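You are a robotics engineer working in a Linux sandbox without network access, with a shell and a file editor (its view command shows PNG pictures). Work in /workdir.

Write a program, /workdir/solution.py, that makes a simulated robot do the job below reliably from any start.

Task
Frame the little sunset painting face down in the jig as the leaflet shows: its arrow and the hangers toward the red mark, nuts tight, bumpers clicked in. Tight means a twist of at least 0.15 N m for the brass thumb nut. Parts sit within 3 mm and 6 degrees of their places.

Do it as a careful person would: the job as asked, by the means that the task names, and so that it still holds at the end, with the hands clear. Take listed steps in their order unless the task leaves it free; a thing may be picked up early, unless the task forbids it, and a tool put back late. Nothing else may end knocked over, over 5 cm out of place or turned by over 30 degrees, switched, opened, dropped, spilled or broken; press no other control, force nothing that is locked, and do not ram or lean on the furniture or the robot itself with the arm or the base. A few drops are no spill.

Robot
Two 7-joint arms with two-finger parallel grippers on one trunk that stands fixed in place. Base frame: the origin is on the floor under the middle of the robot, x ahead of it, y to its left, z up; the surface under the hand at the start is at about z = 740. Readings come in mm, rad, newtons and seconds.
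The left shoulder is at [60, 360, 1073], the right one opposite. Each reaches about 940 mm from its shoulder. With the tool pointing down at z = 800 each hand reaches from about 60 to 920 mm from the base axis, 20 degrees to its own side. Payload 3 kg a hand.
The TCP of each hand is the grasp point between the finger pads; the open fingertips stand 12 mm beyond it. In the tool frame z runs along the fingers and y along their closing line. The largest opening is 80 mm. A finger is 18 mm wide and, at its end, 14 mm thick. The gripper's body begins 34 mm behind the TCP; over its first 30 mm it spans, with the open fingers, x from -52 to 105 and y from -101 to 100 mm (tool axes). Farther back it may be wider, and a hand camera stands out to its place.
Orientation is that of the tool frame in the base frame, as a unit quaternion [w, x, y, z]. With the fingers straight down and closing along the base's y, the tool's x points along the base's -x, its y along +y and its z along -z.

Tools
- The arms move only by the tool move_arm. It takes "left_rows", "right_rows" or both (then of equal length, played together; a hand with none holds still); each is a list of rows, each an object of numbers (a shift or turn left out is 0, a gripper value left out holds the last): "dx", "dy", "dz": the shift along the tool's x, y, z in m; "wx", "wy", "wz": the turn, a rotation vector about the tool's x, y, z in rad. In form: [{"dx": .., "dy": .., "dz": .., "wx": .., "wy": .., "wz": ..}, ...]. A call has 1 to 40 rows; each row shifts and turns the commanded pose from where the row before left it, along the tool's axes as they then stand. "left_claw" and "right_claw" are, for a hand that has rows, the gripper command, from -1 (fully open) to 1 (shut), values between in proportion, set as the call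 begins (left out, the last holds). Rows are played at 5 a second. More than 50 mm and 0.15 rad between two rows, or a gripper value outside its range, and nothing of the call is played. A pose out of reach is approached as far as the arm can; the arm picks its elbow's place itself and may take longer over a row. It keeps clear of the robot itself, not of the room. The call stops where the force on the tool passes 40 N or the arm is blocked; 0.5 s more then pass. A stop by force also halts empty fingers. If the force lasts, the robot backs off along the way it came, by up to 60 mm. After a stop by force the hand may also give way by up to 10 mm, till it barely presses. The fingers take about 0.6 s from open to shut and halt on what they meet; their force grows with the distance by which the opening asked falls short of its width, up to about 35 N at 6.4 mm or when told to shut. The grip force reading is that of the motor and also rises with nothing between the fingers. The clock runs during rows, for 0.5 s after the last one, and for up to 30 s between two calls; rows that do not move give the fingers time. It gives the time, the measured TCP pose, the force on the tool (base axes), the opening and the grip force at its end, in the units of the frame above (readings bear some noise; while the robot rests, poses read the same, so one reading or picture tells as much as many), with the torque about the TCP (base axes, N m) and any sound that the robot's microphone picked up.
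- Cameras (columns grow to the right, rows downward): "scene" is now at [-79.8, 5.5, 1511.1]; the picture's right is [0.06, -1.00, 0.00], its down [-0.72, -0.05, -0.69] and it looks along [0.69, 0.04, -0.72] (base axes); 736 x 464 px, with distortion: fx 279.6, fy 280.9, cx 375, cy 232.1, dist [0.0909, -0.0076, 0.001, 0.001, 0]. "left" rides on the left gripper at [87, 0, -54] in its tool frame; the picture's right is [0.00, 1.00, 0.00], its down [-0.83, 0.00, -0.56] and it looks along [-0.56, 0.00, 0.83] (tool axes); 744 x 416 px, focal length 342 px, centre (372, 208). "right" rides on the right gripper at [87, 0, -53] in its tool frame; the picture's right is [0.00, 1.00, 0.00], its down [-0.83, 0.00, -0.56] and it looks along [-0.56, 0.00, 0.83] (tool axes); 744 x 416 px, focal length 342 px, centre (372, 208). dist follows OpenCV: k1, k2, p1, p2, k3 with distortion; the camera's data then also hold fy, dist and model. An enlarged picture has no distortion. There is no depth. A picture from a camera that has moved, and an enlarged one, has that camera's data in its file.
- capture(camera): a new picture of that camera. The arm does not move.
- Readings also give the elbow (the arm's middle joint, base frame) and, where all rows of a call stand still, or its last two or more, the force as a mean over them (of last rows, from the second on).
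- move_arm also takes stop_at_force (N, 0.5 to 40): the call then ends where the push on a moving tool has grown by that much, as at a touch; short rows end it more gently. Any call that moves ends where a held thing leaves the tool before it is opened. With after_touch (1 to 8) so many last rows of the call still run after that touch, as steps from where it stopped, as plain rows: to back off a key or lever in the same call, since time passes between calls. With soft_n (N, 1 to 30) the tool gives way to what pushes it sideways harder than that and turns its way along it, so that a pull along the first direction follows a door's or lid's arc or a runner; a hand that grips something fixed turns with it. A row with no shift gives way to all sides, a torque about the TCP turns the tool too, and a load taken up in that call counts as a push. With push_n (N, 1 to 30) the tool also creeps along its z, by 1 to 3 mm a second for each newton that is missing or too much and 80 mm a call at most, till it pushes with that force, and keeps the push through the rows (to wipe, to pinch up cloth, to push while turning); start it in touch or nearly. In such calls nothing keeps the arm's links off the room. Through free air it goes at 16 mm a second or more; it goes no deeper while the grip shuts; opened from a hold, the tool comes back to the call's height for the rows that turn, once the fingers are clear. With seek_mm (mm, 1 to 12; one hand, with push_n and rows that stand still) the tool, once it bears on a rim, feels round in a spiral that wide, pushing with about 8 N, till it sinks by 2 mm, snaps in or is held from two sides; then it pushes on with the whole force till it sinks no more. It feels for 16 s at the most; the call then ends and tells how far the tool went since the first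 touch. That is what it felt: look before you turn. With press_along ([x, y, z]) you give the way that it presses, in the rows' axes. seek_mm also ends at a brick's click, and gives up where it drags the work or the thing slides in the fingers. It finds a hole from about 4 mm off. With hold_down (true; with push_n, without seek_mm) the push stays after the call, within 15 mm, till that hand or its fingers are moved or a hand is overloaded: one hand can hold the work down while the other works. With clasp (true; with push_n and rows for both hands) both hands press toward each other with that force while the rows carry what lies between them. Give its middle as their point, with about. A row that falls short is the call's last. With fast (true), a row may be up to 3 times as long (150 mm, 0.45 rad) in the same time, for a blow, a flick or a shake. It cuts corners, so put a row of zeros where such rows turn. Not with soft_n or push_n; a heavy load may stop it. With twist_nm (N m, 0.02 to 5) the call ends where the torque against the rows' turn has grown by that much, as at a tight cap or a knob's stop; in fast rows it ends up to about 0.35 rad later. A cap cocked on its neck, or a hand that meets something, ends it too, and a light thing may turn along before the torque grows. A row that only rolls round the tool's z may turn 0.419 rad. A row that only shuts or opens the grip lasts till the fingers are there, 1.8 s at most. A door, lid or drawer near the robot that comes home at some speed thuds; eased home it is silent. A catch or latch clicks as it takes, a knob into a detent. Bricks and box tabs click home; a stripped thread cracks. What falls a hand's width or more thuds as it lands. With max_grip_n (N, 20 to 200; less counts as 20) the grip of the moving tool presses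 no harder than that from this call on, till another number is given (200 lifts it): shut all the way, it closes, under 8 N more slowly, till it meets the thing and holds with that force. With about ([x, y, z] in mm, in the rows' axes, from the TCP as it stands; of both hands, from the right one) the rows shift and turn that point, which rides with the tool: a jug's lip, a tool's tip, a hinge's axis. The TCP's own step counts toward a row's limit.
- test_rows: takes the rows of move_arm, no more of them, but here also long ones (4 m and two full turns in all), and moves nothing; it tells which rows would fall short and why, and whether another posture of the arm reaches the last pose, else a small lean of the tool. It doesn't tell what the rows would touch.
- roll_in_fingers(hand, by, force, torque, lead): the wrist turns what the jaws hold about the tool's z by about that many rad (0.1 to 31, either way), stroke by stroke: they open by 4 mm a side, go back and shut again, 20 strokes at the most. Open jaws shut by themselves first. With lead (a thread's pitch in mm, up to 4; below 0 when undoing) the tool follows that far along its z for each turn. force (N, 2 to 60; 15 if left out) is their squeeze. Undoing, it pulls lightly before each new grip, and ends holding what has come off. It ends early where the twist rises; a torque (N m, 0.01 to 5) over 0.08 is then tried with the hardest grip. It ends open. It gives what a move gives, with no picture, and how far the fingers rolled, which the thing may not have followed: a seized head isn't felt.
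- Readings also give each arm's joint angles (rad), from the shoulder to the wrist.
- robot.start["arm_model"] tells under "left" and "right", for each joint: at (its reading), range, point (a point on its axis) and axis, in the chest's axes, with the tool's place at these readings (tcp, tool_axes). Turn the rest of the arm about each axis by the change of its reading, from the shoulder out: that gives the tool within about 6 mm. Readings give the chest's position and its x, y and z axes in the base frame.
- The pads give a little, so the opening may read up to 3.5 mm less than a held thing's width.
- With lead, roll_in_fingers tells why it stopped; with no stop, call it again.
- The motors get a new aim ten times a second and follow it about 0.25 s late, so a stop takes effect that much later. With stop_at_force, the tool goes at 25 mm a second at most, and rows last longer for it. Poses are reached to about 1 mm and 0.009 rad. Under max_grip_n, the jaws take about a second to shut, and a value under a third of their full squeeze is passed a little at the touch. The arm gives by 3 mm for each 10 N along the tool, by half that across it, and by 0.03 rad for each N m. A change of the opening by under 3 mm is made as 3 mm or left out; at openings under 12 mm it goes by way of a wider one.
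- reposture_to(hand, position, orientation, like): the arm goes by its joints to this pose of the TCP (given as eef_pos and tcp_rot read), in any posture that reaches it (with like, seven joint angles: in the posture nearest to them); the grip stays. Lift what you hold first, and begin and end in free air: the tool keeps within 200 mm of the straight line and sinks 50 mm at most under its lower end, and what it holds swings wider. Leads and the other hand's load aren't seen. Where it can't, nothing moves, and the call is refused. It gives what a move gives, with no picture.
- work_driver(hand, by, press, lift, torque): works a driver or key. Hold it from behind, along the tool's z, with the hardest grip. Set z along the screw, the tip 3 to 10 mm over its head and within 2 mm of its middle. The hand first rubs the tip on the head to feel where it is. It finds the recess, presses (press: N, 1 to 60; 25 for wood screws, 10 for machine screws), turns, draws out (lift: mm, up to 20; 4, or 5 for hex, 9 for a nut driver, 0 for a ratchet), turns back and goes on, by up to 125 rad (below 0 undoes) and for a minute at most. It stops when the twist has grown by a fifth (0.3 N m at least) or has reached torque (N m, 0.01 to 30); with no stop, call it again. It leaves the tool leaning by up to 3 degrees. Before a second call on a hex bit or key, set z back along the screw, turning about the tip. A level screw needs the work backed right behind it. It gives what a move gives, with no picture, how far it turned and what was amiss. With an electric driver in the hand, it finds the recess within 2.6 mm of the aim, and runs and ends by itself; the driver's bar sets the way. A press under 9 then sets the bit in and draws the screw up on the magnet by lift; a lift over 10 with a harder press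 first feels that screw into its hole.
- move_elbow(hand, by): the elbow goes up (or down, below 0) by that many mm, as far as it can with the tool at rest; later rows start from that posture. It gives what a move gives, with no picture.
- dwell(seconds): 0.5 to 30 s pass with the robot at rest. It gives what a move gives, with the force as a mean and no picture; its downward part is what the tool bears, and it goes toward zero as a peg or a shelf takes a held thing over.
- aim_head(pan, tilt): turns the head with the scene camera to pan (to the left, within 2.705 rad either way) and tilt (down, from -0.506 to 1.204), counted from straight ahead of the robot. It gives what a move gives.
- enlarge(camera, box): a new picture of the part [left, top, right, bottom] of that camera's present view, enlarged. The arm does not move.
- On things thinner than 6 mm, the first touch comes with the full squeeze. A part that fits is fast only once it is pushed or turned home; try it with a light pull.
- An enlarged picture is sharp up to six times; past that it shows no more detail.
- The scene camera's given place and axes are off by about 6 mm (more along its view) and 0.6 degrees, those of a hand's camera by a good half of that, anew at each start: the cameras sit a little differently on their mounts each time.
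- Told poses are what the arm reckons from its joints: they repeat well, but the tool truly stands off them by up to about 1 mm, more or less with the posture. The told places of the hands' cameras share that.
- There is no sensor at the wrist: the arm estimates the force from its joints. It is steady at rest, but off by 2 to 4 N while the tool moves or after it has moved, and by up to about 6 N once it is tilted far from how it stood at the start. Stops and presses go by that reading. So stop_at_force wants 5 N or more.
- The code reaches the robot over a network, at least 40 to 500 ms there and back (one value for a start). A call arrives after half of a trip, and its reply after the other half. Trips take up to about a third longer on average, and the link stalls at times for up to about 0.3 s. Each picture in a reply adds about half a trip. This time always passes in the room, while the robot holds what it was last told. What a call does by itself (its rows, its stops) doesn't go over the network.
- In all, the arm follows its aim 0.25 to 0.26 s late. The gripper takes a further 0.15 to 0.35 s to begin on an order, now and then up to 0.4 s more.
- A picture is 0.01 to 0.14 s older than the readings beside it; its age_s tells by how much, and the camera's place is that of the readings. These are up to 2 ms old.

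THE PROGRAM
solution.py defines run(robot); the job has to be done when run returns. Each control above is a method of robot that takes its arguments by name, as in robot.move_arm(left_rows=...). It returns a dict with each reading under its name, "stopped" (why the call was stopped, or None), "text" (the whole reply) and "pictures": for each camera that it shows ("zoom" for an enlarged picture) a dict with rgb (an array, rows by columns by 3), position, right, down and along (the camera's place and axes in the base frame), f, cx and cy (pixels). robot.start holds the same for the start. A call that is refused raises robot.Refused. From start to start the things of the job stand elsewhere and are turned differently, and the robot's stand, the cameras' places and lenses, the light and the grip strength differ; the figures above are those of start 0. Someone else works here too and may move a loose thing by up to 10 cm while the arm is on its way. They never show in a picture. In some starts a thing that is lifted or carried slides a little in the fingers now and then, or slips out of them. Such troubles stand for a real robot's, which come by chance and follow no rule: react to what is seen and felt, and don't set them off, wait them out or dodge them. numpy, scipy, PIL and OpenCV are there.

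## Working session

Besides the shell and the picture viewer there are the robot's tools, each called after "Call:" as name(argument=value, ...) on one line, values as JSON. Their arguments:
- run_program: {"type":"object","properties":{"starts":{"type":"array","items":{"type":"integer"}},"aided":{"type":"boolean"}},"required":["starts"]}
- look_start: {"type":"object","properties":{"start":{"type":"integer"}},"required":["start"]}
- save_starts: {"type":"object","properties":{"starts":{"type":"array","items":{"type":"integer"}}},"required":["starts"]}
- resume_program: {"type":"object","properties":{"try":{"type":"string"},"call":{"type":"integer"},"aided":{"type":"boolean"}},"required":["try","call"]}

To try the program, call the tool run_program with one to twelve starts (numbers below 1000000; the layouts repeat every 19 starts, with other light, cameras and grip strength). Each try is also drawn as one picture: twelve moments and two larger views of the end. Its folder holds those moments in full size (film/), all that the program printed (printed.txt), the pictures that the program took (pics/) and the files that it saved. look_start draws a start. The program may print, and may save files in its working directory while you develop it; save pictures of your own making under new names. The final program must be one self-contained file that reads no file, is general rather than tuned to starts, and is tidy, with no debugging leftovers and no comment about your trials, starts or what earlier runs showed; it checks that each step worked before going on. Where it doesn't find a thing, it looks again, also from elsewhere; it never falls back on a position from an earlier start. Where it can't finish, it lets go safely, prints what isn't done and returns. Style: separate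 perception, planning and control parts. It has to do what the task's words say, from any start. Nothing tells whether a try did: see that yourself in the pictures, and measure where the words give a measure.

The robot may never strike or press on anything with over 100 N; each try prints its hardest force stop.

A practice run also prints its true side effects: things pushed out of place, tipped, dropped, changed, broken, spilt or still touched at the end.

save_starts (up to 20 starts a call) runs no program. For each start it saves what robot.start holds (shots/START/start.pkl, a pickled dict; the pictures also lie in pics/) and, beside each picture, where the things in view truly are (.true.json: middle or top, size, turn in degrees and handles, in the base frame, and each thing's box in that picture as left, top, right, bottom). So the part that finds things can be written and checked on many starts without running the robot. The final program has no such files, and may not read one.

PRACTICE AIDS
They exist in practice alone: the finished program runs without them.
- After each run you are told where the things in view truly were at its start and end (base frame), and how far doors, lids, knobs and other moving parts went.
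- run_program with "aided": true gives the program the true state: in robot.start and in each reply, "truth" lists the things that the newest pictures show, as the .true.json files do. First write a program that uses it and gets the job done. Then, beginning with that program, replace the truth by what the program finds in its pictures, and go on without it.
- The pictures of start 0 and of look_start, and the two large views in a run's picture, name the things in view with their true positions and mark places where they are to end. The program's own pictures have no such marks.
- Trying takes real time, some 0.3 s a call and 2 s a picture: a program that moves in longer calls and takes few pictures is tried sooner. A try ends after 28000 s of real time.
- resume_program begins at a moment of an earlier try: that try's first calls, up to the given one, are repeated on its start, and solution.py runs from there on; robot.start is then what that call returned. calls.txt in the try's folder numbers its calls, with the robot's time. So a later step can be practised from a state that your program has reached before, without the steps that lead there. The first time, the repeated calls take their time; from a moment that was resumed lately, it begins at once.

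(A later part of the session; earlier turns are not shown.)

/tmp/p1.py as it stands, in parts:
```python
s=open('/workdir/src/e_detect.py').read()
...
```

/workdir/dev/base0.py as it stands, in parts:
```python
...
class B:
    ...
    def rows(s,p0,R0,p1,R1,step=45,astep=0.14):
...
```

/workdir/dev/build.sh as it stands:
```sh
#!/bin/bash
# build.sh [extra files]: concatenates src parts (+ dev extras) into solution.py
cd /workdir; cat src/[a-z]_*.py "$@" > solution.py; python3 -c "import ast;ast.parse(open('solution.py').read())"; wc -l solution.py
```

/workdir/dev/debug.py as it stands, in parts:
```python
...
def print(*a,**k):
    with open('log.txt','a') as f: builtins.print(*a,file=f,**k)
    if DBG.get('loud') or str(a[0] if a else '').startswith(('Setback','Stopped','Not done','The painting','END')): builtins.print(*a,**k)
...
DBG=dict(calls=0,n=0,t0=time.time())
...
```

```bash
cd /workdir && cat dev/debug.py; cat dev/x20.py; ls runs/055_start175; grep -n "CHECKPOINT" runs/055_start175/log.txt; tail -60 runs/055_start175/log.txt
```

```text
# ---- development harness (not part of the final program) ----
import pickle,time,io,os,glob
np.set_printoptions(linewidth=200,precision=2,suppress=True)
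import builtins
def print(*a,**k):
    with open('log.txt','a') as f: builtins.print(*a,file=f,**k)
    if DBG.get('loud') or str(a[0] if a else '').startswith(('Setback','Stopped','Not done','The painting','END')): builtins.print(*a,**k)
K=np.array([1,1,1,57.3,57.3,57.3])
def ps(T): return f"{T[:3,3].round(2)} {Rotation.from_matrix(T[:3,:3]).as_euler('ZYX',degrees=True).round(1)}"
SH={v:k for k,v in NAMES.items()}
DBG=dict(calls=0,n=0,t0=time.time())
class _P(pickle.Pickler):
    def persistent_id(s,o):
        if isinstance(o,Shape) and o in NAMES: return ('s',NAMES[o])
        if o is DBG.get('robot'): return ('r','')
        if isinstance(o,type) and o.__module__==__name__: return ('c',o.__name__)
class _U(pickle.Unpickler):
    def persistent_load(s,p): return SH[p[1]] if p[0]=='s' else DBG.get('robot') if p[0]=='r' else globals()[p[1]]
def _vstate(v): d={k:x for k,x in v.__dict__.items() if k!='image'}; d['rgb']=cv2.imencode('.png',v.rgb.astype(np.uint8))[1]; return d
def _vset(v,d): v.__dict__.update(d); v.rgb=cv2.imdecode(d['rgb'],1).astype(np.float32); v.image=cv2.GaussianBlur(v.rgb,(0,0),0.7)
View.__getstate__=_vstate; View.__setstate__=_vset
def dump(o,name):
    with open(name,'wb') as f: _P(f).dump(o)
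def undump(name): return _U(open(name,'rb')).load()
def checkpoint(o,name): dump((DBG['calls'],DBG['n'],o),f"ck_{name}.pkl"); print(f"CHECKPOINT {name} call {DBG['calls']} t={DBG['link'].readings['time_s']} real={time.time()-DBG['t0']:.0f}")
def restore(path):
    DBG['calls'],DBG['n'],o=undump(path); return o
_call=Link.call
def _counted(s,control,**a):
    DBG['link']=s
    try: r=_call(s,control,**a)
    except s.robot.Refused as e: print('REFUSED',control,str(e)[:160]); raise
    DBG['calls']+=1
    if r.get('stopped') and not (('stop_at_force' in a or 'twist_nm' in a) and '40' not in str(r['stopped'])) : print(f"STOP[{DBG['calls']}]",control,str(r['stopped'])[:110])
    if r.get('heard'): print(f"HEARD[{DBG['calls']}]",str(r['heard'])[:60])
    if time.time()-DBG['t0']>DBG.get('cap',9000) and not DBG.get('capped'): DBG['capped']=1; raise Stuck('DEV time cap')
    return r
Link.call=_counted
def draw(v,bodies,screens=(),gain=1.25):
    im=np.clip(255*(v.rgb[:,:,::-1]/255)**(1/gain),0,255).astype(np.uint8)
    for i,b in enumerate(bodies):
        for p in Trace(v,b,[o for o in list(bodies)+list(screens) if o is not b]).pixels:
            x,y=np.round(p).astype(int); im[y:y+2,x:x+2]=((255,60,0),(0,0,255),(0,200,0))[i%3]
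    return np.ascontiguousarray(im[::-1,::-1])
def show(tag,v,*bodies):
    DBG['n']+=1; name=f"d{DBG['n']:03d}_{tag.replace(' ','_')}"; cv2.imwrite(name+'.jpg',draw(v,bodies),[1,90]); dump((v,bodies),name+'.pkl'); return name
def resume(robot,path):
    DBG['robot']=robot; o=restore('/workdir/runs/'+path); crew=o if isinstance(o,Crew) else o.crew
    crew.world.__dict__.setdefault('refuted',[]); crew.link.readings.update(robot.start); DBG['link']=crew.link; return o
def say(*a): print(' ',*[(x[:34] if isinstance(x,str) else round(float(x),2) if isinstance(x,float) else x) for x in a])
def note(tag,v,m,ref):
    n=show(tag+'_'+NAMES[m.body.shape],v,m.body)
    e=step_of(inverse(ref)@alike(m.body,ref))*K
    if DBG.get('verbose',1) or tag=='load' and (m.support<0.55 or np.abs(e).max()>1.5): print(f"  {n} s={m.support:.2f}/{m.balance:.2f}",e.round(1))
def stage(crew):
    w=crew.world; key=(len(w.built),len(w.fast))
    name={4:'bars',8:'pegs',9:'painting',13:'clips',17:'nuts'}.get(key[0])
    if name and not DBG.get('ck'+name) and all(p in w.fast for p,b in w.built.items() if b.shape in PROUD): DBG['ck'+name]=1; checkpoint(crew,name)
_carry_out=carry_out
def carry_out(crew,plan):
    if isinstance(plan,Drag): print(f"[{DBG['calls']} d{DBG['n']}] DRAG {NAMES[plan.part.shape]} {plan.part.middle.round()} {plan.arm.side} lean {angle_between(plan.tool[:3,2],-Z):.0f} o{plan.opening:.0f}"); return _carry_out(crew,plan)
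    print(f"[{DBG['calls']} d{DBG['n']}] {NAMES[plan.part.shape]} {plan.part.middle.round()} {plan.arm.side} lean {angle_between((plan.part.pose@plan.grip.tool)[:3,2],-Z):.0f} w{plan.grip.width:.0f} ->",plan.place or (plan.goal[:3,3].round(),round(stance(Body(plan.part.shape,plan.goal))[2])))
    _carry_out(crew,plan)
def stock(w): print(' '.join(f"{NAMES[p.shape][:2]}{p.support*100:.0f}"+(f"/{stance(p)[1]}.{stance(p)[2]:.0f}" if stance(p)[1] or stance(p)[2]>10 else '') for p in w.loose),'| missing',{NAMES[s]:w.missing(s) for s in KIT if w.missing(s)},[NAMES[b.shape][:2] for b in w.fixtures])
_survey=survey
def survey(crew):
    DBG['robot']=crew.link.robot; _survey(crew); stock(crew.world); checkpoint(crew,'survey')
DBG['verbose']=1

_setback_init=Setback.__init__
def _sb(s,message,point=None):
    _setback_init(s,message,point); DBG['sb']=DBG.get('sb',0)+1
    if 'link' in DBG: print(f"[{DBG['calls']} d{DBG['n']}] !", None if point is None else np.round(point))
    if DBG['sb']==DBG.get('maxsb',14): raise Stuck('DEV setback cap: '+message)
Setback.__init__=_sb
_run=run
def run(robot):
    try: _run(robot)
    finally: print(f"END calls={DBG['calls']} t={DBG['link'].readings['time_s']} real={time.time()-DBG['t0']:.0f} setbacks={DBG.get('sb',0)}")

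# ---- logging wrappers ----
import sys as _sys
def _caller(k=2): return _sys._getframe(k).f_code.co_name
def _wrap(owner,name,after):
    old=owner[name] if isinstance(owner,dict) else getattr(owner,name)
    def new(*a,**k):
        pre=[x.pose.copy() if isinstance(x,Body) else None for x in a]
        r=old(*a,**k)
        if 'link' in DBG: after(_caller(),r,pre,*a,**k)
        return r
    owner.__setitem__(name,new) if isinstance(owner,dict) else setattr(owner,name,new)
_G=globals(); Arm.force=property(lambda s: s.reading("wrist_force"))
_wrap(_G,'refit',lambda c,r,pre,views,body,*a,**k: note('examine',views[0],r,pre[1]))
_wrap(_G,'held',lambda c,r,pre,view,guess: note('load',view,r,pre[1]))
_wrap(_G,'sighted',lambda c,r,pre,view,body,*a,**k: note({'sight_hosts':'sighted','sight_skew':'skew','<listcomp>':'listcomp','jig_shift':'jig'}.get(c,'seated'),view,r,pre[1]) if c not in('jig_shift','sight_skew') else None)
_wrap(_G,'fit',lambda c,r,pre,body,views,*a,**k: note(c,views[0],r,pre[0]) if c=='sight_painting' else None)
_wrap(_G,'held_out',lambda c,r,pre,view,guess,tool: note('hand_over',view,r,pre[1]))
_wrap(_G,'take_stock',lambda c,r,pre,world,views,wanted: ([show('rescan',v) for v in views],stock(world)) if c=='rescan' else None)
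_wrap(_G,'advance',lambda c,r,pre,crew: stage(crew))
_wrap(_G,'sight_skew',lambda c,r,pre,world,arm,side: say('skew',side,r))
_wrap(_G,'sight_part',lambda c,r,pre,world,arm,place,*a: say('height',place,r))
_wrap(Arm,'feel_down',lambda c,r,pre,arm,level: say('feel',c,r,arm.pose[2,3]-level,arm.force[2]))
_wrap(Arm,'press',lambda c,r,pre,arm,force,**k: say('press',c,force,arm.force[2],arm.pose[2,3],k.get('seek_mm','')))
_wrap(Arm,'wiggle',lambda c,r,pre,arm,force: say('wiggle',arm.pose[2,3]))
_wrap(Arm,'screw',lambda c,r,pre,arm,torque: say('screw',torque,r))
_wrap(Arm,'move',lambda c,r,pre,arm,*a,**k: say('closed',c,arm.opening) if k.get('opening')==0 and c in('take','hook_painting','hand_over','drag') else None)
_recover=recover
def recover(crew,point):
    DBG['nrec']=DBG.get('nrec',0)+1; crew.point=point
    if DBG['nrec']<=5: checkpoint(crew,f"sb{DBG['nrec']}")
    _recover(crew,point)
def run(robot):
    crew=resume(robot,'053_start157/ck_pegs.pkl')
    DBG['loud']=1
    w=crew.world
    for _ in range(6):
        if ('painting',0) in w.built: break
        try: advance(crew)
        except Setback as e: print('Setback',e); recover(crew,e.point)
    rescan(crew,[b for b in w.fixtures if b.shape is RACK][0].middle)
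    withdraw(crew); print('END',undone(crew.world))
calls.txt
ck_bars.pkl
ck_clips.pkl
ck_nuts.pkl
ck_painting.pkl
ck_pegs.pkl
ck_sb1.pkl
ck_survey.pkl
d001_examine_hanger_bar.jpg
d001_examine_hanger_bar.pkl
d002_examine_hanger_bar.jpg
d002_examine_hanger_bar.pkl
d003_load_hanger_bar.jpg
d003_load_hanger_bar.pkl
d004_load_hanger_bar.jpg
d004_load_hanger_bar.pkl
d005_seated_hanger_bar.jpg
d005_seated_hanger_bar.pkl
d006_examine_drilled_bar.jpg
d006_examine_drilled_bar.pkl
d007_examine_drilled_bar.jpg
d007_examine_drilled_bar.pkl
d008_load_drilled_bar.jpg
d008_load_drilled_bar.pkl
d009_load_drilled_bar.jpg
d009_load_drilled_bar.pkl
d010_seated_drilled_bar.jpg
d010_seated_drilled_bar.pkl
d011_examine_short_bar.jpg
d011_examine_short_bar.pkl
d012_examine_short_bar.jpg
d012_examine_short_bar.pkl
d013_load_short_bar.jpg
d013_load_short_bar.pkl
d014_load_short_bar.jpg
d014_load_short_bar.pkl
d015_seated_short_bar.jpg
d015_seated_short_bar.pkl
d016_examine_short_bar.jpg
d016_examine_short_bar.pkl
d017_examine_short_bar.jpg
d017_examine_short_bar.pkl
d018_load_short_bar.jpg
d018_load_short_bar.pkl
d019_load_short_bar.jpg
d019_load_short_bar.pkl
d020_seated_short_bar.jpg
d020_seated_short_bar.pkl
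d021_examine_peg.jpg
d021_examine_peg.pkl
d022_examine_peg.jpg
d022_examine_peg.pkl
d023_load_peg.jpg
d023_load_peg.pkl
d024_load_peg.jpg
d024_load_peg.pkl
d025_sighted_short_bar.jpg
d025_sighted_short_bar.pkl
d026_sighted_hanger_bar.jpg
d026_sighted_hanger_bar.pkl
d027_sighted_short_bar.jpg
d027_sighted_short_bar.pkl
d028_sighted_hanger_bar.jpg
d028_sighted_hanger_bar.pkl
d029_sighted_short_bar.jpg
d029_sighted_short_bar.pkl
d030_sighted_hanger_bar.jpg
d030_sighted_hanger_bar.pkl
d031_examine_peg.jpg
d031_examine_peg.pkl
d032_examine_peg.jpg
d032_examine_peg.pkl
d033_load_peg.jpg
d033_load_peg.pkl
d034_load_peg.jpg
d034_load_peg.pkl
d035_sighted_hanger_bar.jpg
d035_sighted_hanger_bar.pkl
d036_sighted_short_bar.jpg
d036_sighted_short_bar.pkl
d037_sighted_hanger_bar.jpg
d037_sighted_hanger_bar.pkl
d038_sighted_short_bar.jpg
d038_sighted_short_bar.pkl
d039_sighted_hanger_bar.jpg
d039_sighted_hanger_bar.pkl
d040_sighted_short_bar.jpg
d040_sighted_short_bar.pkl
d041_examine_peg.jpg
d041_examine_peg.pkl
d042_examine_peg.jpg
d042_examine_peg.pkl
d043_load_peg.jpg
d043_load_peg.pkl
d044_load_peg.jpg
d044_load_peg.pkl
d045_sighted_short_bar.jpg
d045_sighted_short_bar.pkl
d046_sighted_drilled_bar.jpg
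d046_sighted_drilled_bar.pkl
d047_sighted_short_bar.jpg
d047_sighted_short_bar.pkl
d048_sighted_drilled_bar.jpg
d048_sighted_drilled_bar.pkl
d049_sighted_short_bar.jpg
d049_sighted_short_bar.pkl
d050_sighted_drilled_bar.jpg
d050_sighted_drilled_bar.pkl
d051_examine_peg.jpg
d051_examine_peg.pkl
d052_examine_peg.jpg
d052_examine_peg.pkl
d053_load_peg.jpg
d053_load_peg.pkl
d054_examine_peg.jpg
d054_examine_peg.pkl
d055_examine_peg.jpg
d055_examine_peg.pkl
d056_examine_peg.jpg
d056_examine_peg.pkl
d057_load_peg.jpg
d057_load_peg.pkl
d058_examine_peg.jpg
d058_examine_peg.pkl
d059_examine_peg.jpg
d059_examine_peg.pkl
d060_examine_peg.jpg
d060_examine_peg.pkl
d061_load_peg.jpg
d061_load_peg.pkl
d062_load_peg.jpg
d062_load_peg.pkl
d063_sighted_drilled_bar.jpg
d063_sighted_drilled_bar.pkl
d064_sighted_short_bar.jpg
d064_sighted_short_bar.pkl
d065_load_peg.jpg
d065_load_peg.pkl
d066_sighted_drilled_bar.jpg
d066_sighted_drilled_bar.pkl
d067_sighted_short_bar.jpg
d067_sighted_short_bar.pkl
d068_sighted_drilled_bar.jpg
d068_sighted_drilled_bar.pkl
d069_sighted_short_bar.jpg
d069_sighted_short_bar.pkl
d070_sighted_drilled_bar.jpg
d070_sighted_drilled_bar.pkl
d071_sighted_short_bar.jpg
d071_sighted_short_bar.pkl
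d072_rescan.jpg
d072_rescan.pkl
d073_rescan.jpg
d073_rescan.pkl
d074_sight_painting_painting.jpg
d074_sight_painting_painting.pkl
d075_sight_painting_painting.jpg
d075_sight_painting_painting.pkl
d076_hand_over_painting.jpg
d076_hand_over_painting.pkl
d077_hand_over_painting.jpg
d077_hand_over_painting.pkl
d078_load_painting.jpg
d078_load_painting.pkl
d079_sighted_hanger_bar.jpg
d079_sighted_hanger_bar.pkl
d080_sighted_short_bar.jpg
d080_sighted_short_bar.pkl
d081_sighted_drilled_bar.jpg
d081_sighted_drilled_bar.pkl
d082_sighted_short_bar.jpg
d082_sighted_short_bar.pkl
d083_load_painting.jpg
d083_load_painting.pkl
d084_sighted_hanger_bar.jpg
d084_sighted_hanger_bar.pkl
d085_sighted_short_bar.jpg
d085_sighted_short_bar.pkl
d086_sighted_drilled_bar.jpg
d086_sighted_drilled_bar.pkl
d087_sighted_short_bar.jpg
d087_sighted_short_bar.pkl
d088_sighted_hanger_bar.jpg
d088_sighted_hanger_bar.pkl
d089_sighted_short_bar.jpg
d089_sighted_short_bar.pkl
d090_sighted_drilled_bar.jpg
d090_sighted_drilled_bar.pkl
d091_sighted_short_bar.jpg
d091_sighted_short_bar.pkl
d092_seated_painting.jpg
d092_seated_painting.pkl
d093_examine_clip.jpg
d093_examine_clip.pkl
d094_examine_clip.jpg
d094_examine_clip.pkl
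d095_load_clip.jpg
d095_load_clip.pkl
d096_load_clip.jpg
d096_load_clip.pkl
d097_sighted_short_bar.jpg
d097_sighted_short_bar.pkl
d098_sighted_short_bar.jpg
d098_sighted_short_bar.pkl
d099_seated_clip.jpg
d099_seated_clip.pkl
d100_examine_clip.jpg
d100_examine_clip.pkl
d101_examine_clip.jpg
d101_examine_clip.pkl
d102_load_clip.jpg
d102_load_clip.pkl
d103_load_clip.jpg
d103_load_clip.pkl
d104_sighted_hanger_bar.jpg
d104_sighted_hanger_bar.pkl
d105_sighted_hanger_bar.jpg
d105_sighted_hanger_bar.pkl
d106_seated_clip.jpg
d106_seated_clip.pkl
d107_examine_clip.jpg
d107_examine_clip.pkl
d108_examine_clip.jpg
d108_examine_clip.pkl
d109_load_clip.jpg
d109_load_clip.pkl
d110_load_clip.jpg
d110_load_clip.pkl
d111_sighted_short_bar.jpg
d111_sighted_short_bar.pkl
d112_sighted_short_bar.jpg
d112_sighted_short_bar.pkl
d113_seated_clip.jpg
d113_seated_clip.pkl
d114_examine_clip.jpg
d114_examine_clip.pkl
d115_examine_clip.jpg
d115_examine_clip.pkl
d116_load_clip.jpg
d116_load_clip.pkl
d117_examine_clip.jpg
d117_examine_clip.pkl
d118_examine_clip.jpg
d118_examine_clip.pkl
d119_examine_clip.jpg
d119_examine_clip.pkl
d120_load_clip.jpg
d120_load_clip.pkl
d121_load_clip.jpg
d121_load_clip.pkl
d122_sighted_drilled_bar.jpg
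d122_sighted_drilled_bar.pkl
d123_sighted_drilled_bar.jpg
d123_sighted_drilled_bar.pkl
d124_seated_clip.jpg
d124_seated_clip.pkl
d125_examine_nut.jpg
d125_examine_nut.pkl
d126_examine_nut.jpg
d126_examine_nut.pkl
d127_examine_nut.jpg
d127_examine_nut.pkl
d128_load_nut.jpg
d128_load_nut.pkl
d129_load_nut.jpg
d129_load_nut.pkl
d130_sighted_short_bar.jpg
d130_sighted_short_bar.pkl
d131_sighted_short_bar.jpg
d131_sighted_short_bar.pkl
d132_seated_nut.jpg
d132_seated_nut.pkl
d133_seated_nut.jpg
d133_seated_nut.pkl
d134_seated_nut.jpg
d134_seated_nut.pkl
d135_sighted_short_bar.jpg
d135_sighted_short_bar.pkl
d136_seated_nut.jpg
d136_seated_nut.pkl
d137_seated_nut.jpg
d137_seated_nut.pkl
d138_seated_nut.jpg
d138_seated_nut.pkl
d139_sighted_short_bar.jpg
d139_sighted_short_bar.pkl
d140_seated_nut.jpg
d140_seated_nut.pkl
d141_seated_nut.jpg
d141_seated_nut.pkl
d142_seated_nut.jpg
d142_seated_nut.pkl
d143_examine_nut.jpg
d143_examine_nut.pkl
d144_examine_nut.jpg
d144_examine_nut.pkl
d145_load_nut.jpg
d145_load_nut.pkl
d146_examine_nut.jpg
d146_examine_nut.pkl
d147_examine_nut.jpg
d147_examine_nut.pkl
d148_examine_nut.jpg
d148_examine_nut.pkl
d149_load_nut.jpg
d149_load_nut.pkl
d150_load_nut.jpg
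d150_load_nut.pkl
d151_sighted_hanger_bar.jpg
d151_sighted_hanger_bar.pkl
d152_sighted_hanger_bar.jpg
d152_sighted_hanger_bar.pkl
d153_seated_nut.jpg
d153_seated_nut.pkl
d154_seated_nut.jpg
d154_seated_nut.pkl
d155_seated_nut.jpg
d155_seated_nut.pkl
d156_sighted_hanger_bar.jpg
d156_sighted_hanger_bar.pkl
d157_seated_nut.jpg
d157_seated_nut.pkl
d158_seated_nut.jpg
d158_seated_nut.pkl
d159_seated_nut.jpg
d159_seated_nut.pkl
d160_sighted_hanger_bar.jpg
d160_sighted_hanger_bar.pkl
d161_seated_nut.jpg
d161_seated_nut.pkl
d162_seated_nut.jpg
d162_seated_nut.pkl
d163_seated_nut.jpg
d163_seated_nut.pkl
d164_examine_nut.jpg
d164_examine_nut.pkl
d165_examine_nut.jpg
d165_examine_nut.pkl
d166_rescan.jpg
d166_rescan.pkl
d167_rescan.jpg
d167_rescan.pkl
d168_examine_nut.jpg
d168_examine_nut.pkl
d169_examine_nut.jpg
d169_examine_nut.pkl
d170_examine_nut.jpg
d170_examine_nut.pkl
d171_load_nut.jpg
d171_load_nut.pkl
d172_load_nut.jpg
d172_load_nut.pkl
d173_sighted_drilled_bar.jpg
d173_sighted_drilled_bar.pkl
d174_sighted_drilled_bar.jpg
d174_sighted_drilled_bar.pkl
d175_seated_nut.jpg
d175_seated_nut.pkl
d176_seated_nut.jpg
d176_seated_nut.pkl
d177_seated_nut.jpg
d177_seated_nut.pkl
d178_sighted_drilled_bar.jpg
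d178_sighted_drilled_bar.pkl
d179_seated_nut.jpg
d179_seated_nut.pkl
d180_seated_nut.jpg
d180_seated_nut.pkl
d181_seated_nut.jpg
d181_seated_nut.pkl
d182_sighted_drilled_bar.jpg
d182_sighted_drilled_bar.pkl
d183_seated_nut.jpg
d183_seated_nut.pkl
d184_seated_nut.jpg
d184_seated_nut.pkl
d185_seated_nut.jpg
d185_seated_nut.pkl
d186_examine_nut.jpg
d186_examine_nut.pkl
d187_examine_nut.jpg
d187_examine_nut.pkl
d188_examine_nut.jpg
d188_examine_nut.pkl
d189_load_nut.jpg
d189_load_nut.pkl
d190_examine_nut.jpg
d190_examine_nut.pkl
d191_examine_nut.jpg
d191_examine_nut.pkl
d192_examine_nut.jpg
d192_examine_nut.pkl
d193_load_nut.jpg
d193_load_nut.pkl
d194_load_nut.jpg
d194_load_nut.pkl
d195_sighted_short_bar.jpg
d195_sighted_short_bar.pkl
d196_sighted_short_bar.jpg
d196_sighted_short_bar.pkl
d197_seated_nut.jpg
d197_seated_nut.pkl
d198_seated_nut.jpg
d198_seated_nut.pkl
d199_seated_nut.jpg
d199_seated_nut.pkl
d200_sighted_short_bar.jpg
d200_sighted_short_bar.pkl
d201_seated_nut.jpg
d201_seated_nut.pkl
d202_seated_nut.jpg
d202_seated_nut.pkl
d203_seated_nut.jpg
d203_seated_nut.pkl
d204_sighted_short_bar.jpg
d204_sighted_short_bar.pkl
d205_seated_nut.jpg
d205_seated_nut.pkl
d206_seated_nut.jpg
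d206_seated_nut.pkl
d207_seated_nut.jpg
d207_seated_nut.pkl
d208_examine_bumper.jpg
d208_examine_bumper.pkl
d209_examine_bumper.jpg
d209_examine_bumper.pkl
d210_load_bumper.jpg
d210_load_bumper.pkl
d211_load_bumper.jpg
d211_load_bumper.pkl
d212_sighted_drilled_bar.jpg
d212_sighted_drilled_bar.pkl
d213_sighted_drilled_bar.jpg
d213_sighted_drilled_bar.pkl
d214_seated_bumper.jpg
d214_seated_bumper.pkl
d215_seated_bumper.jpg
d215_seated_bumper.pkl
d216_seated_bumper.jpg
d216_seated_bumper.pkl
d217_examine_bumper.jpg
d217_examine_bumper.pkl
d218_examine_bumper.jpg
d218_examine_bumper.pkl
d219_load_bumper.jpg
d219_load_bumper.pkl
d220_examine_bumper.jpg
d220_examine_bumper.pkl
d221_examine_bumper.jpg
d221_examine_bumper.pkl
d222_examine_bumper.jpg
d222_examine_bumper.pkl
d223_load_bumper.jpg
d223_load_bumper.pkl
d224_load_bumper.jpg
d224_load_bumper.pkl
d225_sighted_drilled_bar.jpg
d225_sighted_drilled_bar.pkl
d226_sighted_drilled_bar.jpg
d226_sighted_drilled_bar.pkl
d227_seated_bumper.jpg
d227_seated_bumper.pkl
d228_seated_bumper.jpg
d228_seated_bumper.pkl
d229_seated_bumper.jpg
d229_seated_bumper.pkl
d230_sighted_drilled_bar.jpg
d230_sighted_drilled_bar.pkl
d231_seated_bumper.jpg
d231_seated_bumper.pkl
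d232_seated_bumper.jpg
d232_seated_bumper.pkl
d233_seated_bumper.jpg
d233_seated_bumper.pkl
film
film.png
log.txt
pics
printed.txt
solution.py
2:CHECKPOINT survey call 47 t=77.0 real=1577
31:CHECKPOINT bars call 137 t=262.4 real=1748
125:CHECKPOINT pegs call 340 t=575.2 real=1998
154:CHECKPOINT painting call 407 t=725.4 real=2151
209:CHECKPOINT clips call 556 t=961.4 real=2327
279:CHECKPOINT sb1 call 749 t=1311.6 real=2834
347:CHECKPOINT nuts call 941 t=1651.0 real=3271
  screw 0.3 True
  d204_sighted_short_bar s=0.76/0.76 [ 0.3  1.2 -0.   0.   0.  -0.8]
  d205_seated_nut s=0.85/0.84 [-0.3 -0.1  1.3  0.1  0.1 -0. ]
  d206_seated_nut s=0.85/0.84 [-0.3 -0.1 -1.7  0.1  0.1 -0. ]
  d207_seated_nut s=0.32/0.80 [-0.1 -0.1 -1.6 -0.2  0.1  0. ]
  height ('nut', 1) 0.29
  skew 1 1.04
CHECKPOINT nuts call 941 t=1651.0 real=3271
[941 d207] bumper [ 300. -301.  748.] right lean 24 w14 -> ('bumper', 0)
  d208_examine_bumper s=0.71/0.78 [ 0.3  0.3  0.  -0.   0.  -0. ]
  d209_examine_bumper s=0.78/0.86 [ 0.1 -0.3  0.   0.   0.   0. ]
  closed take 12.8
  d210_load_bumper s=0.77/0.87 [-0.1 -0.   0.   0.   0.1  0. ]
  d211_load_bumper s=0.83/0.91 [-0. -0.  0.  0.  0.  0.]
  d212_sighted_drilled_bar s=0.89/0.84 [ 1.5  0.2  0.  -0.  -0.  -0. ]
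  feel enter True 0.26 2.2
  feel enter True 0.26 2.1
  press clicks_home 14 14.1 789.03 
HEARD[964] snap
  press clicks_home 21 21.1 787.53 
  d213_sighted_drilled_bar s=0.83/0.88 [ 0.  -0.2  0.  -0.   0.   0.2]
  d214_seated_bumper s=0.75/0.95 [ 0.1  0.1  1.6 -0.   0.1 -0. ]
  d215_seated_bumper s=0.75/0.95 [ 0.   0.1 -1.3 -0.   0.1 -0. ]
  d216_seated_bumper s=0.74/0.93 [-0.1 -0.  -3.8  0.1 -0.  -0. ]
  height ('bumper', 0) 1.65
[968 d216] bumper [ 339. -352.  754.] right lean 46 w14 -> (array([515., 215., 750.]), 12)
  d217_examine_bumper s=0.86/0.91 [-0.1 -0.2 -0.5 -1.8  0.2  0. ]
  d218_examine_bumper s=0.87/0.82 [ 0.   0.1  0.  -0.   0.  -0. ]
  closed take 13.1
  d219_load_bumper s=0.82/0.90 [ 0.   0.  -0.  -0.1  0.   0. ]
  d220_examine_bumper s=0.82/0.86 [-4.2  0.   0.   0.  -0.   0. ]
[986 d220] bumper [518. 212. 748.] left lean 0 w14 -> ('bumper', 1)
  d221_examine_bumper s=0.83/0.89 [ 0.6 -0.3  0.   0.  -0.  -0. ]
  d222_examine_bumper s=0.86/0.88 [-0.1 -0.1 -0.  -0.  -0.   0. ]
  closed take 12.8
  d223_load_bumper s=0.85/0.94 [-1.5 -0.8  0.   0.  -0.  -0. ]
  d224_load_bumper s=0.92/0.98 [ 0.9  0.5  0.7  0.4 -0.8 -0. ]
  d225_sighted_drilled_bar s=0.98/0.99 [-0.5 -0.   0.  -0.   0.   0. ]
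  feel enter True -0.39 -0.4
  feel enter True 0.21 -0.6
  press clicks_home 14 13.6 786.41 
  press clicks_home 21 21.5 784.61 
  press clicks_home 28 27.1 784.61 
STOP[1014] move_arm stopped in row 1 (left hand): the force on the tool passed its limit at 67 N (the readings are from after the 
  d226_sighted_drilled_bar s=0.91/0.70 [-0.4  0.4  0.  -0.   0.   0. ]
  d227_seated_bumper s=0.80/0.83 [-0.  -0.1  2.4  0.5 -0.4 -0. ]
  d228_seated_bumper s=0.80/0.83 [-0.  -0.1 -0.6  0.4 -0.5 -0. ]
  d229_seated_bumper s=0.79/0.84 [-0.  -0.1 -3.6  0.4 -0.5 -0. ]
  height ('bumper', 1) 2.38
  feel press_home False 3.63 9.3
  press clicks_home 14 14.1 795.2 
HEARD[1029] snap
  press clicks_home 21 19.0 794.1 
  d230_sighted_drilled_bar s=0.90/0.67 [ 0.1  0.1  0.  -0.   0.  -0.2]
  d231_seated_bumper s=0.82/0.87 [-0.2 -0.1  1.5  0.5 -0.6  0. ]
  d232_seated_bumper s=0.83/0.87 [-0.1 -0.1 -1.5  0.5 -0.6 -0. ]
  d233_seated_bumper s=0.83/0.87 [-0.1 -0.1 -4.5  0.5 -0.7 -0. ]
  height ('bumper', 1) 1.49
The painting is framed.
END calls=1034 t=1795.4 real=3422 setbacks=1
```

```bash
cd /workdir && sed -n '1005,1020p' runs/055_start175/calls.txt | cut -c1-420; python3 - <<'E'
import glob,re,collections
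# stats: at which force the held bumper clicks, and afterwards
C=collections.Counter(); rows=[]
for f in sorted(glob.glob('runs/0[45]*_start*/log.txt')):
    L=open(f).read().split('\n'); i=0; seq=[]
    for i,l in enumerate(L):
        if 'press clicks_home' in l:
            F=int(l.split()[2]); heard='snap' in L[i-1]; seq.append((F,heard,float(l.split()[4])))
        elif seq and not l.startswith('HEARD'):
            C[(seq[-1][0],seq[-1][1])]+=1
            if not seq[-1][1]: rows.append((f.split('/')[1],[s[2] for s in seq],l[:90]))
            seq=[]
print(C)
for r in rows: print(r)
E
grep -h "STOP" runs/05[135]_start*/log.txt | cut -c1-140 | sed 's/\[[0-9]*\]//' | sort | uniq -c | sort -rn | head -30
```

```text
1005 1750.9 s move_arm
1006 1754.2 s move_arm
1007 1755.5 s move_arm
1008 1756.8 s move_arm
1009 1758.0 s move_arm
1010 1759.1 s move_arm
1011 1761.4 s move_arm
1012 1763.7 s move_arm
1013 1766.0 s move_arm
1014 1767.0 s move_arm
1015 1768.7 s dwell
1016 1770.3 s move_arm
1017 1772.0 s move_arm
1018 1772.2 s enlarge
1019 1773.6 s move_arm
1020 1774.6 s reposture_to
Counter({(21, True): 65, (14, True): 36, (28, True): 9, (28, False): 2})
('051_start153', [787.95, 785.15, 785.15], '  d222_sighted_drilled_bar s=0.78/0.70 [ 0.1  0.3 -0.   0.  -0.   0. ]')
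('055_start175', [786.41, 784.61, 784.61], 'STOP[1014] move_arm stopped in row 1 (left hand): the force on the tool passed its limit a')
    178 STOP roll_in_fingers the twist at the wrist rose to the torque asked for
     10 STOP reposture_to stopped (left hand): the held thing left the tool; the commanded pose is now the measured one
      9 STOP move_arm stopped in row 3 (right hand): it sank and bears again, or is held from two sides; the commanded pose is now t
      8 STOP move_arm stopped in row 5 (left hand): the held thing left the tool; the commanded pose is now the measured one
      7 STOP move_arm stopped in row 3 (left hand): it sank and bears again, or is held from two sides; the commanded pose is now th
      3 STOP reposture_to stopped (right hand): the held thing left the tool; the commanded pose is now the measured one
      2 STOP move_arm stopped in row 4 (right hand): the held thing left the tool; the commanded pose is now the measured one
      2 STOP move_arm stopped in row 3 (right hand): the force on the tool passed its limit at 40 N (the readings are from after the
      2 STOP move_arm stopped in row 2 (right hand): the held thing left the tool; the commanded pose is now the measured one
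      1 STOP move_arm stopped in row 6 (right hand): the force on the tool passed its limit at 40 N (the readings are from after the
      1 STOP move_arm stopped in row 4 (left hand): the held thing left the tool; the commanded pose is now the measured one
      1 STOP move_arm stopped in row 4 (left hand): the force on the tool passed its limit at 40 N (the readings are from after the 
      1 STOP move_arm stopped in row 3 (left hand): the held thing left the tool; the commanded pose is now the measured one
      1 STOP move_arm stopped in row 3 (left hand): the force on the tool passed its limit at 40 N (the readings are from after the 
      1 STOP move_arm stopped in row 2 (right hand): the force on the tool passed its limit at 40 N (the readings are from after the
      1 STOP move_arm stopped in row 2 (left hand): the held thing left the tool; the commanded pose is now the measured one
      1 STOP move_arm stopped in row 11 (left hand): the force on the tool passed its limit at 40 N (the readings are from after the
      1 STOP move_arm stopped in row 1 (right hand): the force on the tool passed its limit at 40 N (the readings are from after the
      1 STOP move_arm stopped in row 1 (left hand): the force on the tool passed its limit at 67 N (the readings are from after the 
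      1 STOP move_arm stopped in row 1 (left hand): the force on the tool passed its limit at 40 N (the readings are from after the 
```

```bash
cd /workdir && cat > dev/x21.py <<'E'
def run(robot):
    DBG['loud']=1
    s=robot.start
    builtins.print({k:s[k] for k in s if k.startswith('left') or k=='text'})
    r=robot.move_arm(left_rows=[{"dz":-0.002}])
    builtins.print(r['text'])
    r=robot.dwell(seconds=1.0)
    builtins.print(r['text'])
E
dev/build.sh dev/debug.py dev/x21.py; ls runs/055_start175/calls.txt
```

```text
3182 solution.py
runs/055_start175/calls.txt
```

Call:
resume_program(try="055_start175", call=1013)

```text
start 175: the program ran to its end; ended at 1769 s after 2 calls; force stops 2, the hardest at 67 N; side effects: frame bumper1 is still touched; picture: runs/056_start175/film.png
truly, at the start (base frame, mm): hanger frame bar middle [509.0, 302.0, 760.0], turned 6.0 degrees; drilled frame bar middle [556.0, 151.0, 760.0], turned -5.0 degrees; short frame bar middle [534.0, 216.0, 760.0], turned 176.0 degrees; short frame bar middle [396.0, 405.0, 760.0], turned 167.0 degrees; yellow bow-tie peg middle [633.0, -175.0, 746.0], turned -160.0 degrees; white canvas clip middle [612.0, -496.0, 743.0], turned 107.0 degrees; yellow bow-tie peg middle [499.0, -519.0, 746.0], turned -54.0 degrees; white canvas clip middle [427.0, -524.0, 743.0], turned 41.0 degrees; yellow bow-tie peg middle [488.0, -294.0, 746.0], turned 109.0 degrees; white canvas clip middle [342.0, 3.0, 750.0], turned -48.0 degrees; yellow bow-tie peg middle [603.0, -221.0, 746.0], turned -105.0 degrees; white canvas clip middle [409.0, -324.0, 751.0], turned -149.0 degrees; little sunset painting middle [579.0, -342.0, 780.0], turned -89.0 degrees; brass thumb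 nut middle [337.0, -487.0, 750.0], turned -9.0 degrees; brass thumb nut middle [351.0, -312.0, 753.0], turned 40.0 degrees; brass thumb nut middle [347.0, -176.0, 749.0], turned 56.0 degrees
truly, at the end (base frame, mm): hanger frame bar middle [550.0, -46.0, 772.0], turned 90.0 degrees; drilled frame bar middle [401.0, -46.0, 772.0], turned -90.0 degrees; short frame bar middle [475.0, 54.0, 772.0], turned 179.0 degrees; short frame bar middle [475.0, -145.0, 772.0], turned 0.0 degrees; yellow bow-tie peg middle [400.0, 55.0, 766.0], turned -132.0 degrees; white canvas clip middle [549.0, -46.0, 773.0], turned 90.0 degrees; yellow bow-tie peg middle [550.0, -146.0, 766.0], turned 41.0 degrees; white canvas clip middle [476.0, -145.0, 773.0], turned 0.0 degrees; yellow bow-tie peg middle [400.0, -146.0, 766.0], turned 135.0 degrees; white canvas clip middle [402.0, -45.0, 773.0], turned -90.0 degrees; yellow bow-tie peg middle [550.0, 54.0, 766.0], turned -43.0 degrees; little sunset painting middle [475.0, -46.0, 765.0], turned 90.0 degrees; brass thumb nut middle [553.0, -46.0, 784.0], turned 139.0 degrees; brass thumb nut middle [398.0, -46.0, 784.0], turned 19.0 degrees; brass thumb nut middle [475.0, -148.0, 784.0], turned 89.0 degrees; cork bumper middle [398.0, -108.0, 775.0], turned -167.0 degrees
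3.1]\nchest axes: [[1.0, 0.0, 0.0005], [0.0, 1.0, -0.0001], [-0.0005, 0.0001, 1.0]]\nhead pan, tilt: [-0.084, 0.925]\nstops so far: 1, the hardest at 40 N", 'left_eef_pos': [397.8, 15.1, 785.3], 'left_tcp_rot': [0.006, 0.708, 0.706, -0.005], 'left_wrist_force': [-4.9, 4.9, 27.1], 'left_mean force': [-5.02, 4.91, 27.39], 'left_ft_torque': [-0.02, 0.1, -0.02], 'left_grip_width': 13.1, 'left_finger_force': 25.3, 'left_joint angles': [0.576, 0.407, 0.182, 2.435, -0.208, 0.3, -0.632], 'left_elbow': [219.0, 239.0, 1331.0], "left joints allow a turn about the tool's z of": [3.665, -3.665]}
time_s: 1767.0
left_eef_pos: [397.7, 15.2, 785.7]
left_tcp_rot: [0.006, 0.707, 0.707, -0.005]
left_wrist_force: [0.1, -0.1, 0.0]
left_ft_torque: [-0.09, -0.31, -0.04]
left_grip_width: 13.1
left_finger_force: 24.7
left_joint angles: [0.572, 0.405, 0.185, 2.435, -0.206, 0.304, -0.632]
left_elbow: [218.9, 239.1, 1332.1]
right_eef_pos: [329.2, -520.8, 1054.2]
right_tcp_rot: [-0.001, -0.002, 1.0, 0.001]
right_wrist_force: [-0.1, -0.5, 0.2]
right_ft_torque: [0.04, 0.02, -0.14]
right_grip_width: 24.0
right_finger_force: 0.0
right_joint angles: [-0.414, -0.749, -0.12, 2.784, -0.091, 1.107, -0.464]
right_elbow: [-85.9, -307.0, 1359.9]
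left joints allow a turn about the tool's z of: [3.665, -3.665]
chest position: [-0.1, 0.1, 1073.1]
chest axes: [[1.0, 0.0, 0.0001], [0.0, 1.0, 0.0], [-0.0001, 0.0, 1.0]]
head pan, tilt: [-0.084, 0.925]
stops so far: 2, the hardest at 67 N
stopped in row 1 (left hand): the force on the tool passed its limit at 67 N (the readings are from after the stop); the commanded pose is now the measured one
time_s: 1768.7
left_eef_pos: [397.7, 15.2, 785.7]
left_tcp_rot: [0.006, 0.707, 0.707, -0.005]
left_wrist_force: [-0.1, 0.0, 0.0]
left_mean force: [-0.03, 0.01, 0.16]
left_ft_torque: [-0.09, -0.31, -0.05]
left_grip_width: 13.1
left_finger_force: 25.2
left_joint angles: [0.572, 0.405, 0.185, 2.436, -0.206, 0.304, -0.632]
left_elbow: [218.9, 239.1, 1332.1]
right_eef_pos: [329.2, -520.9, 1054.1]
right_tcp_rot: [-0.001, -0.002, 1.0, 0.001]
right_wrist_force: [0.0, -0.6, 0.2]
right_mean force: [-0.04, -0.61, 0.19]
right_ft_torque: [0.07, 0.02, -0.14]
right_grip_width: 24.0
right_finger_force: 0.1
right_joint angles: [-0.414, -0.75, -0.12, 2.784, -0.091, 1.107, -0.464]
right_elbow: [-85.9, -307.0, 1359.9]
chest position: [0.0, 0.1, 1073.1]
chest axes: [[1.0, 0.0, 0.0], [0.0, 1.0, 0.0], [0.0, 0.0, 1.0]]
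head pan, tilt: [-0.084, 0.925]
stops so far: 2, the hardest at 67 N
```

```bash
cd /workdir && cat > dev/x21.py <<'E'
def run(robot):
    DBG['loud']=1
    def P(t,r): builtins.print(t,r['time_s'],r['left_eef_pos'],r['left_wrist_force'],r['left_ft_torque'],r.get('stopped'))
    P('start',robot.start)
    P('dwell',robot.dwell(seconds=0.5))
    P('dwell',robot.dwell(seconds=1.0))
    P('push5',robot.move_arm(left_rows=[{"dz":0}]*6,push_n=5))
    P('up',robot.move_arm(left_rows=[{"dz":-0.002}]))
    P('dwell',robot.dwell(seconds=1.0))
E
dev/build.sh dev/debug.py dev/x21.py
```

```text
3183 solution.py
```

Call:
resume_program(try="055_start175", call=1013)

```text
start 175: the program ran to its end; ended at 1773 s after 5 calls; force stops 0; side effects: frame bumper1 is still touched; picture: runs/057_start175/film.png
truly, at the start (base frame, mm): hanger frame bar middle [509.0, 302.0, 760.0], turned 6.0 degrees; drilled frame bar middle [556.0, 151.0, 760.0], turned -5.0 degrees; short frame bar middle [534.0, 216.0, 760.0], turned 176.0 degrees; short frame bar middle [396.0, 405.0, 760.0], turned 167.0 degrees; yellow bow-tie peg middle [633.0, -175.0, 746.0], turned -160.0 degrees; white canvas clip middle [612.0, -496.0, 743.0], turned 107.0 degrees; yellow bow-tie peg middle [499.0, -519.0, 746.0], turned -54.0 degrees; white canvas clip middle [427.0, -524.0, 743.0], turned 41.0 degrees; yellow bow-tie peg middle [488.0, -294.0, 746.0], turned 109.0 degrees; white canvas clip middle [342.0, 3.0, 750.0], turned -48.0 degrees; yellow bow-tie peg middle [603.0, -221.0, 746.0], turned -105.0 degrees; white canvas clip middle [409.0, -324.0, 751.0], turned -149.0 degrees; little sunset painting middle [579.0, -342.0, 780.0], turned -89.0 degrees; brass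 thumb nut middle [337.0, -487.0, 750.0], turned -9.0 degrees; brass thumb nut middle [351.0, -312.0, 753.0], turned 40.0 degrees; brass thumb nut middle [347.0, -176.0, 749.0], turned 56.0 degrees
truly, at the end (base frame, mm): hanger frame bar middle [550.0, -46.0, 772.0], turned 90.0 degrees; drilled frame bar middle [400.0, -45.0, 772.0], turned -90.0 degrees; short frame bar middle [475.0, 54.0, 772.0], turned 179.0 degrees; short frame bar middle [475.0, -145.0, 772.0], turned 0.0 degrees; yellow bow-tie peg middle [400.0, 55.0, 766.0], turned -134.0 degrees; white canvas clip middle [549.0, -46.0, 773.0], turned 90.0 degrees; yellow bow-tie peg middle [550.0, -146.0, 766.0], turned 42.0 degrees; white canvas clip middle [475.0, -144.0, 773.0], turned 0.0 degrees; yellow bow-tie peg middle [400.0, -146.0, 766.0], turned 135.0 degrees; white canvas clip middle [401.0, -45.0, 773.0], turned -90.0 degrees; white canvas clip middle [475.0, 54.0, 773.0], turned -180.0 degrees; little sunset painting middle [475.0, -45.0, 765.0], turned 90.0 degrees; brass thumb nut middle [553.0, -46.0, 784.0], turned 139.0 degrees; brass thumb nut middle [397.0, -45.0, 784.0], turned 20.0 degrees; brass thumb nut middle [475.0, 57.0, 784.0], turned -61.0 degrees; brass thumb nut middle [475.0, -148.0, 784.0], turned 89.0 degrees
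start 1766.0 [397.8, 15.1, 785.3] [-4.9, 4.9, 27.1] [-0.02, 0.1, -0.02] None
dwell 1767.2 [397.8, 15.1, 785.3] [-4.9, 4.9, 26.8] [-0.03, 0.09, -0.02] None
dwell 1768.9 [397.8, 15.1, 785.3] [-4.9, 4.9, 26.9] [-0.03, 0.09, -0.04] None
push5 1770.8 [397.4, 15.4, 785.6] [1.0, -1.8, 4.0] [-0.14, -0.06, 0.0] None
up 1771.7 [397.1, 15.7, 785.6] [1.5, -2.7, 1.8] [-0.13, -0.16, -0.01] None
dwell 1773.3 [397.0, 15.8, 785.6] [1.2, -2.5, 2.0] [-0.13, -0.17, 0.0] None
```

```bash
cd /workdir && cat > dev/x21.py <<'E'
def run(robot):
    DBG['loud']=1
    def P(t,r): builtins.print(t,r['time_s'],r['left_eef_pos'],r['left_wrist_force'],r['left_ft_torque'],r.get('stopped'))
    P('start',robot.start)
    P('zero',robot.move_arm(left_rows=[{"dz":0}]))
    P('push28',robot.move_arm(left_rows=[{"dz":0}]*8,push_n=28))
    P('up2',robot.move_arm(left_rows=[{"dz":-0.002}]))
    P('push28',robot.move_arm(left_rows=[{"dz":0}]*8,push_n=28))
    P('up2',robot.move_arm(left_rows=[{"dz":-0.002}]))
    P('push21',robot.move_arm(left_rows=[{"dz":0}]*8,push_n=21))
    P('up2',robot.move_arm(left_rows=[{"dz":-0.002}]))
    P('push28',robot.move_arm(left_rows=[{"dz":0}]*8,push_n=28))
    P('push4',robot.move_arm(left_rows=[{"dz":0}]*4,push_n=4))
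    P('open',robot.move_arm(left_rows=[{"dz":0}],left_claw=0.4))
    P('push28',robot.move_arm(left_rows=[{"dz":0}]*8,push_n=28))
    P('up2',robot.move_arm(left_rows=[{"dz":-0.002}]))
    P('push28',robot.move_arm(left_rows=[{"dz":0}]*8,push_n=28))
    P('up12',robot.move_arm(left_rows=[{"dz":-0.012}]*3))
E
dev/build.sh dev/debug.py dev/x21.py
```

```text
3192 solution.py
```

Call:
resume_program(try="055_start175", call=1013)

```text
start 175: the program ran to its end; ended at 1789 s after 14 calls; force stops 3, the hardest at 61 N; side effects: none; picture: runs/058_start175/film.png
truly, at the start (base frame, mm): hanger frame bar middle [509.0, 302.0, 760.0], turned 6.0 degrees; drilled frame bar middle [556.0, 151.0, 760.0], turned -5.0 degrees; short frame bar middle [534.0, 216.0, 760.0], turned 176.0 degrees; short frame bar middle [396.0, 405.0, 760.0], turned 167.0 degrees; yellow bow-tie peg middle [633.0, -175.0, 746.0], turned -160.0 degrees; white canvas clip middle [612.0, -496.0, 743.0], turned 107.0 degrees; yellow bow-tie peg middle [499.0, -519.0, 746.0], turned -54.0 degrees; white canvas clip middle [427.0, -524.0, 743.0], turned 41.0 degrees; yellow bow-tie peg middle [488.0, -294.0, 746.0], turned 109.0 degrees; white canvas clip middle [342.0, 3.0, 750.0], turned -48.0 degrees; yellow bow-tie peg middle [603.0, -221.0, 746.0], turned -105.0 degrees; white canvas clip middle [409.0, -324.0, 751.0], turned -149.0 degrees; little sunset painting middle [579.0, -342.0, 780.0], turned -89.0 degrees; brass thumb nut middle [337.0, -487.0, 750.0], turned -9.0 degrees; brass thumb nut middle [351.0, -312.0, 753.0], turned 40.0 degrees; brass thumb nut middle [347.0, -176.0, 749.0], turned 56.0 degrees
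truly, at the end (base frame, mm): hanger frame bar middle [550.0, -46.0, 772.0], turned 90.0 degrees; drilled frame bar middle [401.0, -46.0, 772.0], turned -90.0 degrees; short frame bar middle [475.0, 54.0, 772.0], turned 180.0 degrees; short frame bar middle [475.0, -145.0, 772.0], turned 0.0 degrees; yellow bow-tie peg middle [401.0, 55.0, 766.0], turned -135.0 degrees; white canvas clip middle [549.0, -46.0, 773.0], turned 90.0 degrees; yellow bow-tie peg middle [550.0, -146.0, 766.0], turned 42.0 degrees; white canvas clip middle [476.0, -145.0, 773.0], turned 0.0 degrees; yellow bow-tie peg middle [400.0, -146.0, 766.0], turned 135.0 degrees; white canvas clip middle [402.0, -45.0, 773.0], turned -90.0 degrees; white canvas clip middle [476.0, 54.0, 773.0], turned -179.0 degrees; little sunset painting middle [475.0, -46.0, 765.0], turned 90.0 degrees; brass thumb nut middle [553.0, -46.0, 784.0], turned 139.0 degrees; brass thumb nut middle [398.0, -46.0, 784.0], turned 19.0 degrees; brass thumb nut middle [475.0, 57.0, 784.0], turned -60.0 degrees; brass thumb nut middle [475.0, -148.0, 784.0], turned 89.0 degrees
start 1766.0 [397.8, 15.1, 785.3] [-4.9, 4.9, 27.1] [-0.02, 0.1, -0.02] None
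zero 1766.9 [397.8, 15.1, 785.3] [-4.9, 4.9, 27.0] [-0.02, 0.09, -0.01] None
push28 1769.2 [397.8, 15.1, 785.3] [-4.7, 4.6, 26.4] [-0.02, 0.11, -0.02] None
up2 1770.2 [397.8, 14.9, 785.7] [-0.6, 0.7, 1.4] [-0.1, -0.24, -0.06] stopped in row 1 (left hand): the force on the tool passed its limit at 51 N (the readings are from after the stop); the commanded pose is now the measured one
push28 1772.5 [398.0, 14.7, 785.2] [-7.2, 7.1, 26.5] [0.1, -0.1, -0.05] None
up2 1773.5 [398.0, 14.8, 785.6] [-0.1, 0.0, 1.7] [-0.11, -0.15, -0.06] stopped in row 1 (left hand): the force on the tool passed its limit at 61 N (the readings are from after the stop); the commanded pose is now the measured one
push21 1775.8 [398.1, 14.7, 785.3] [-4.9, 4.9, 18.6] [-0.07, -0.07, -0.06] None
up2 1776.8 [397.9, 14.8, 785.6] [0.3, 0.4, 1.9] [-0.09, -0.04, 0.02] stopped in row 1 (left hand): the force on the tool passed its limit at 40 N (the readings are from after the stop); the commanded pose is now the measured one
push28 1779.1 [398.1, 14.7, 785.2] [-6.9, 7.7, 26.1] [0.02, 0.0, 0.04] None
push4 1780.6 [398.0, 14.7, 785.6] [-0.8, 1.1, 3.2] [-0.11, -0.07, 0.01] None
open 1781.7 [398.3, 14.7, 785.3] [0.5, 0.8, 2.5] [-0.1, -0.1, 0.04] None
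push28 1784.0 [398.5, 14.5, 784.9] [-6.6, 7.3, 28.7] [0.14, -0.11, 0.03] None
up2 1784.9 [399.0, 14.5, 784.9] [-2.9, 4.9, 22.3] [0.04, -0.08, 0.04] None
push28 1787.2 [399.1, 14.7, 784.5] [-4.0, 6.3, 27.1] [0.09, -0.09, 0.02] None
up12 1788.5 [398.2, 15.7, 810.1] [-0.2, 0.0, -0.3] [-0.03, -0.15, 0.01] None
```

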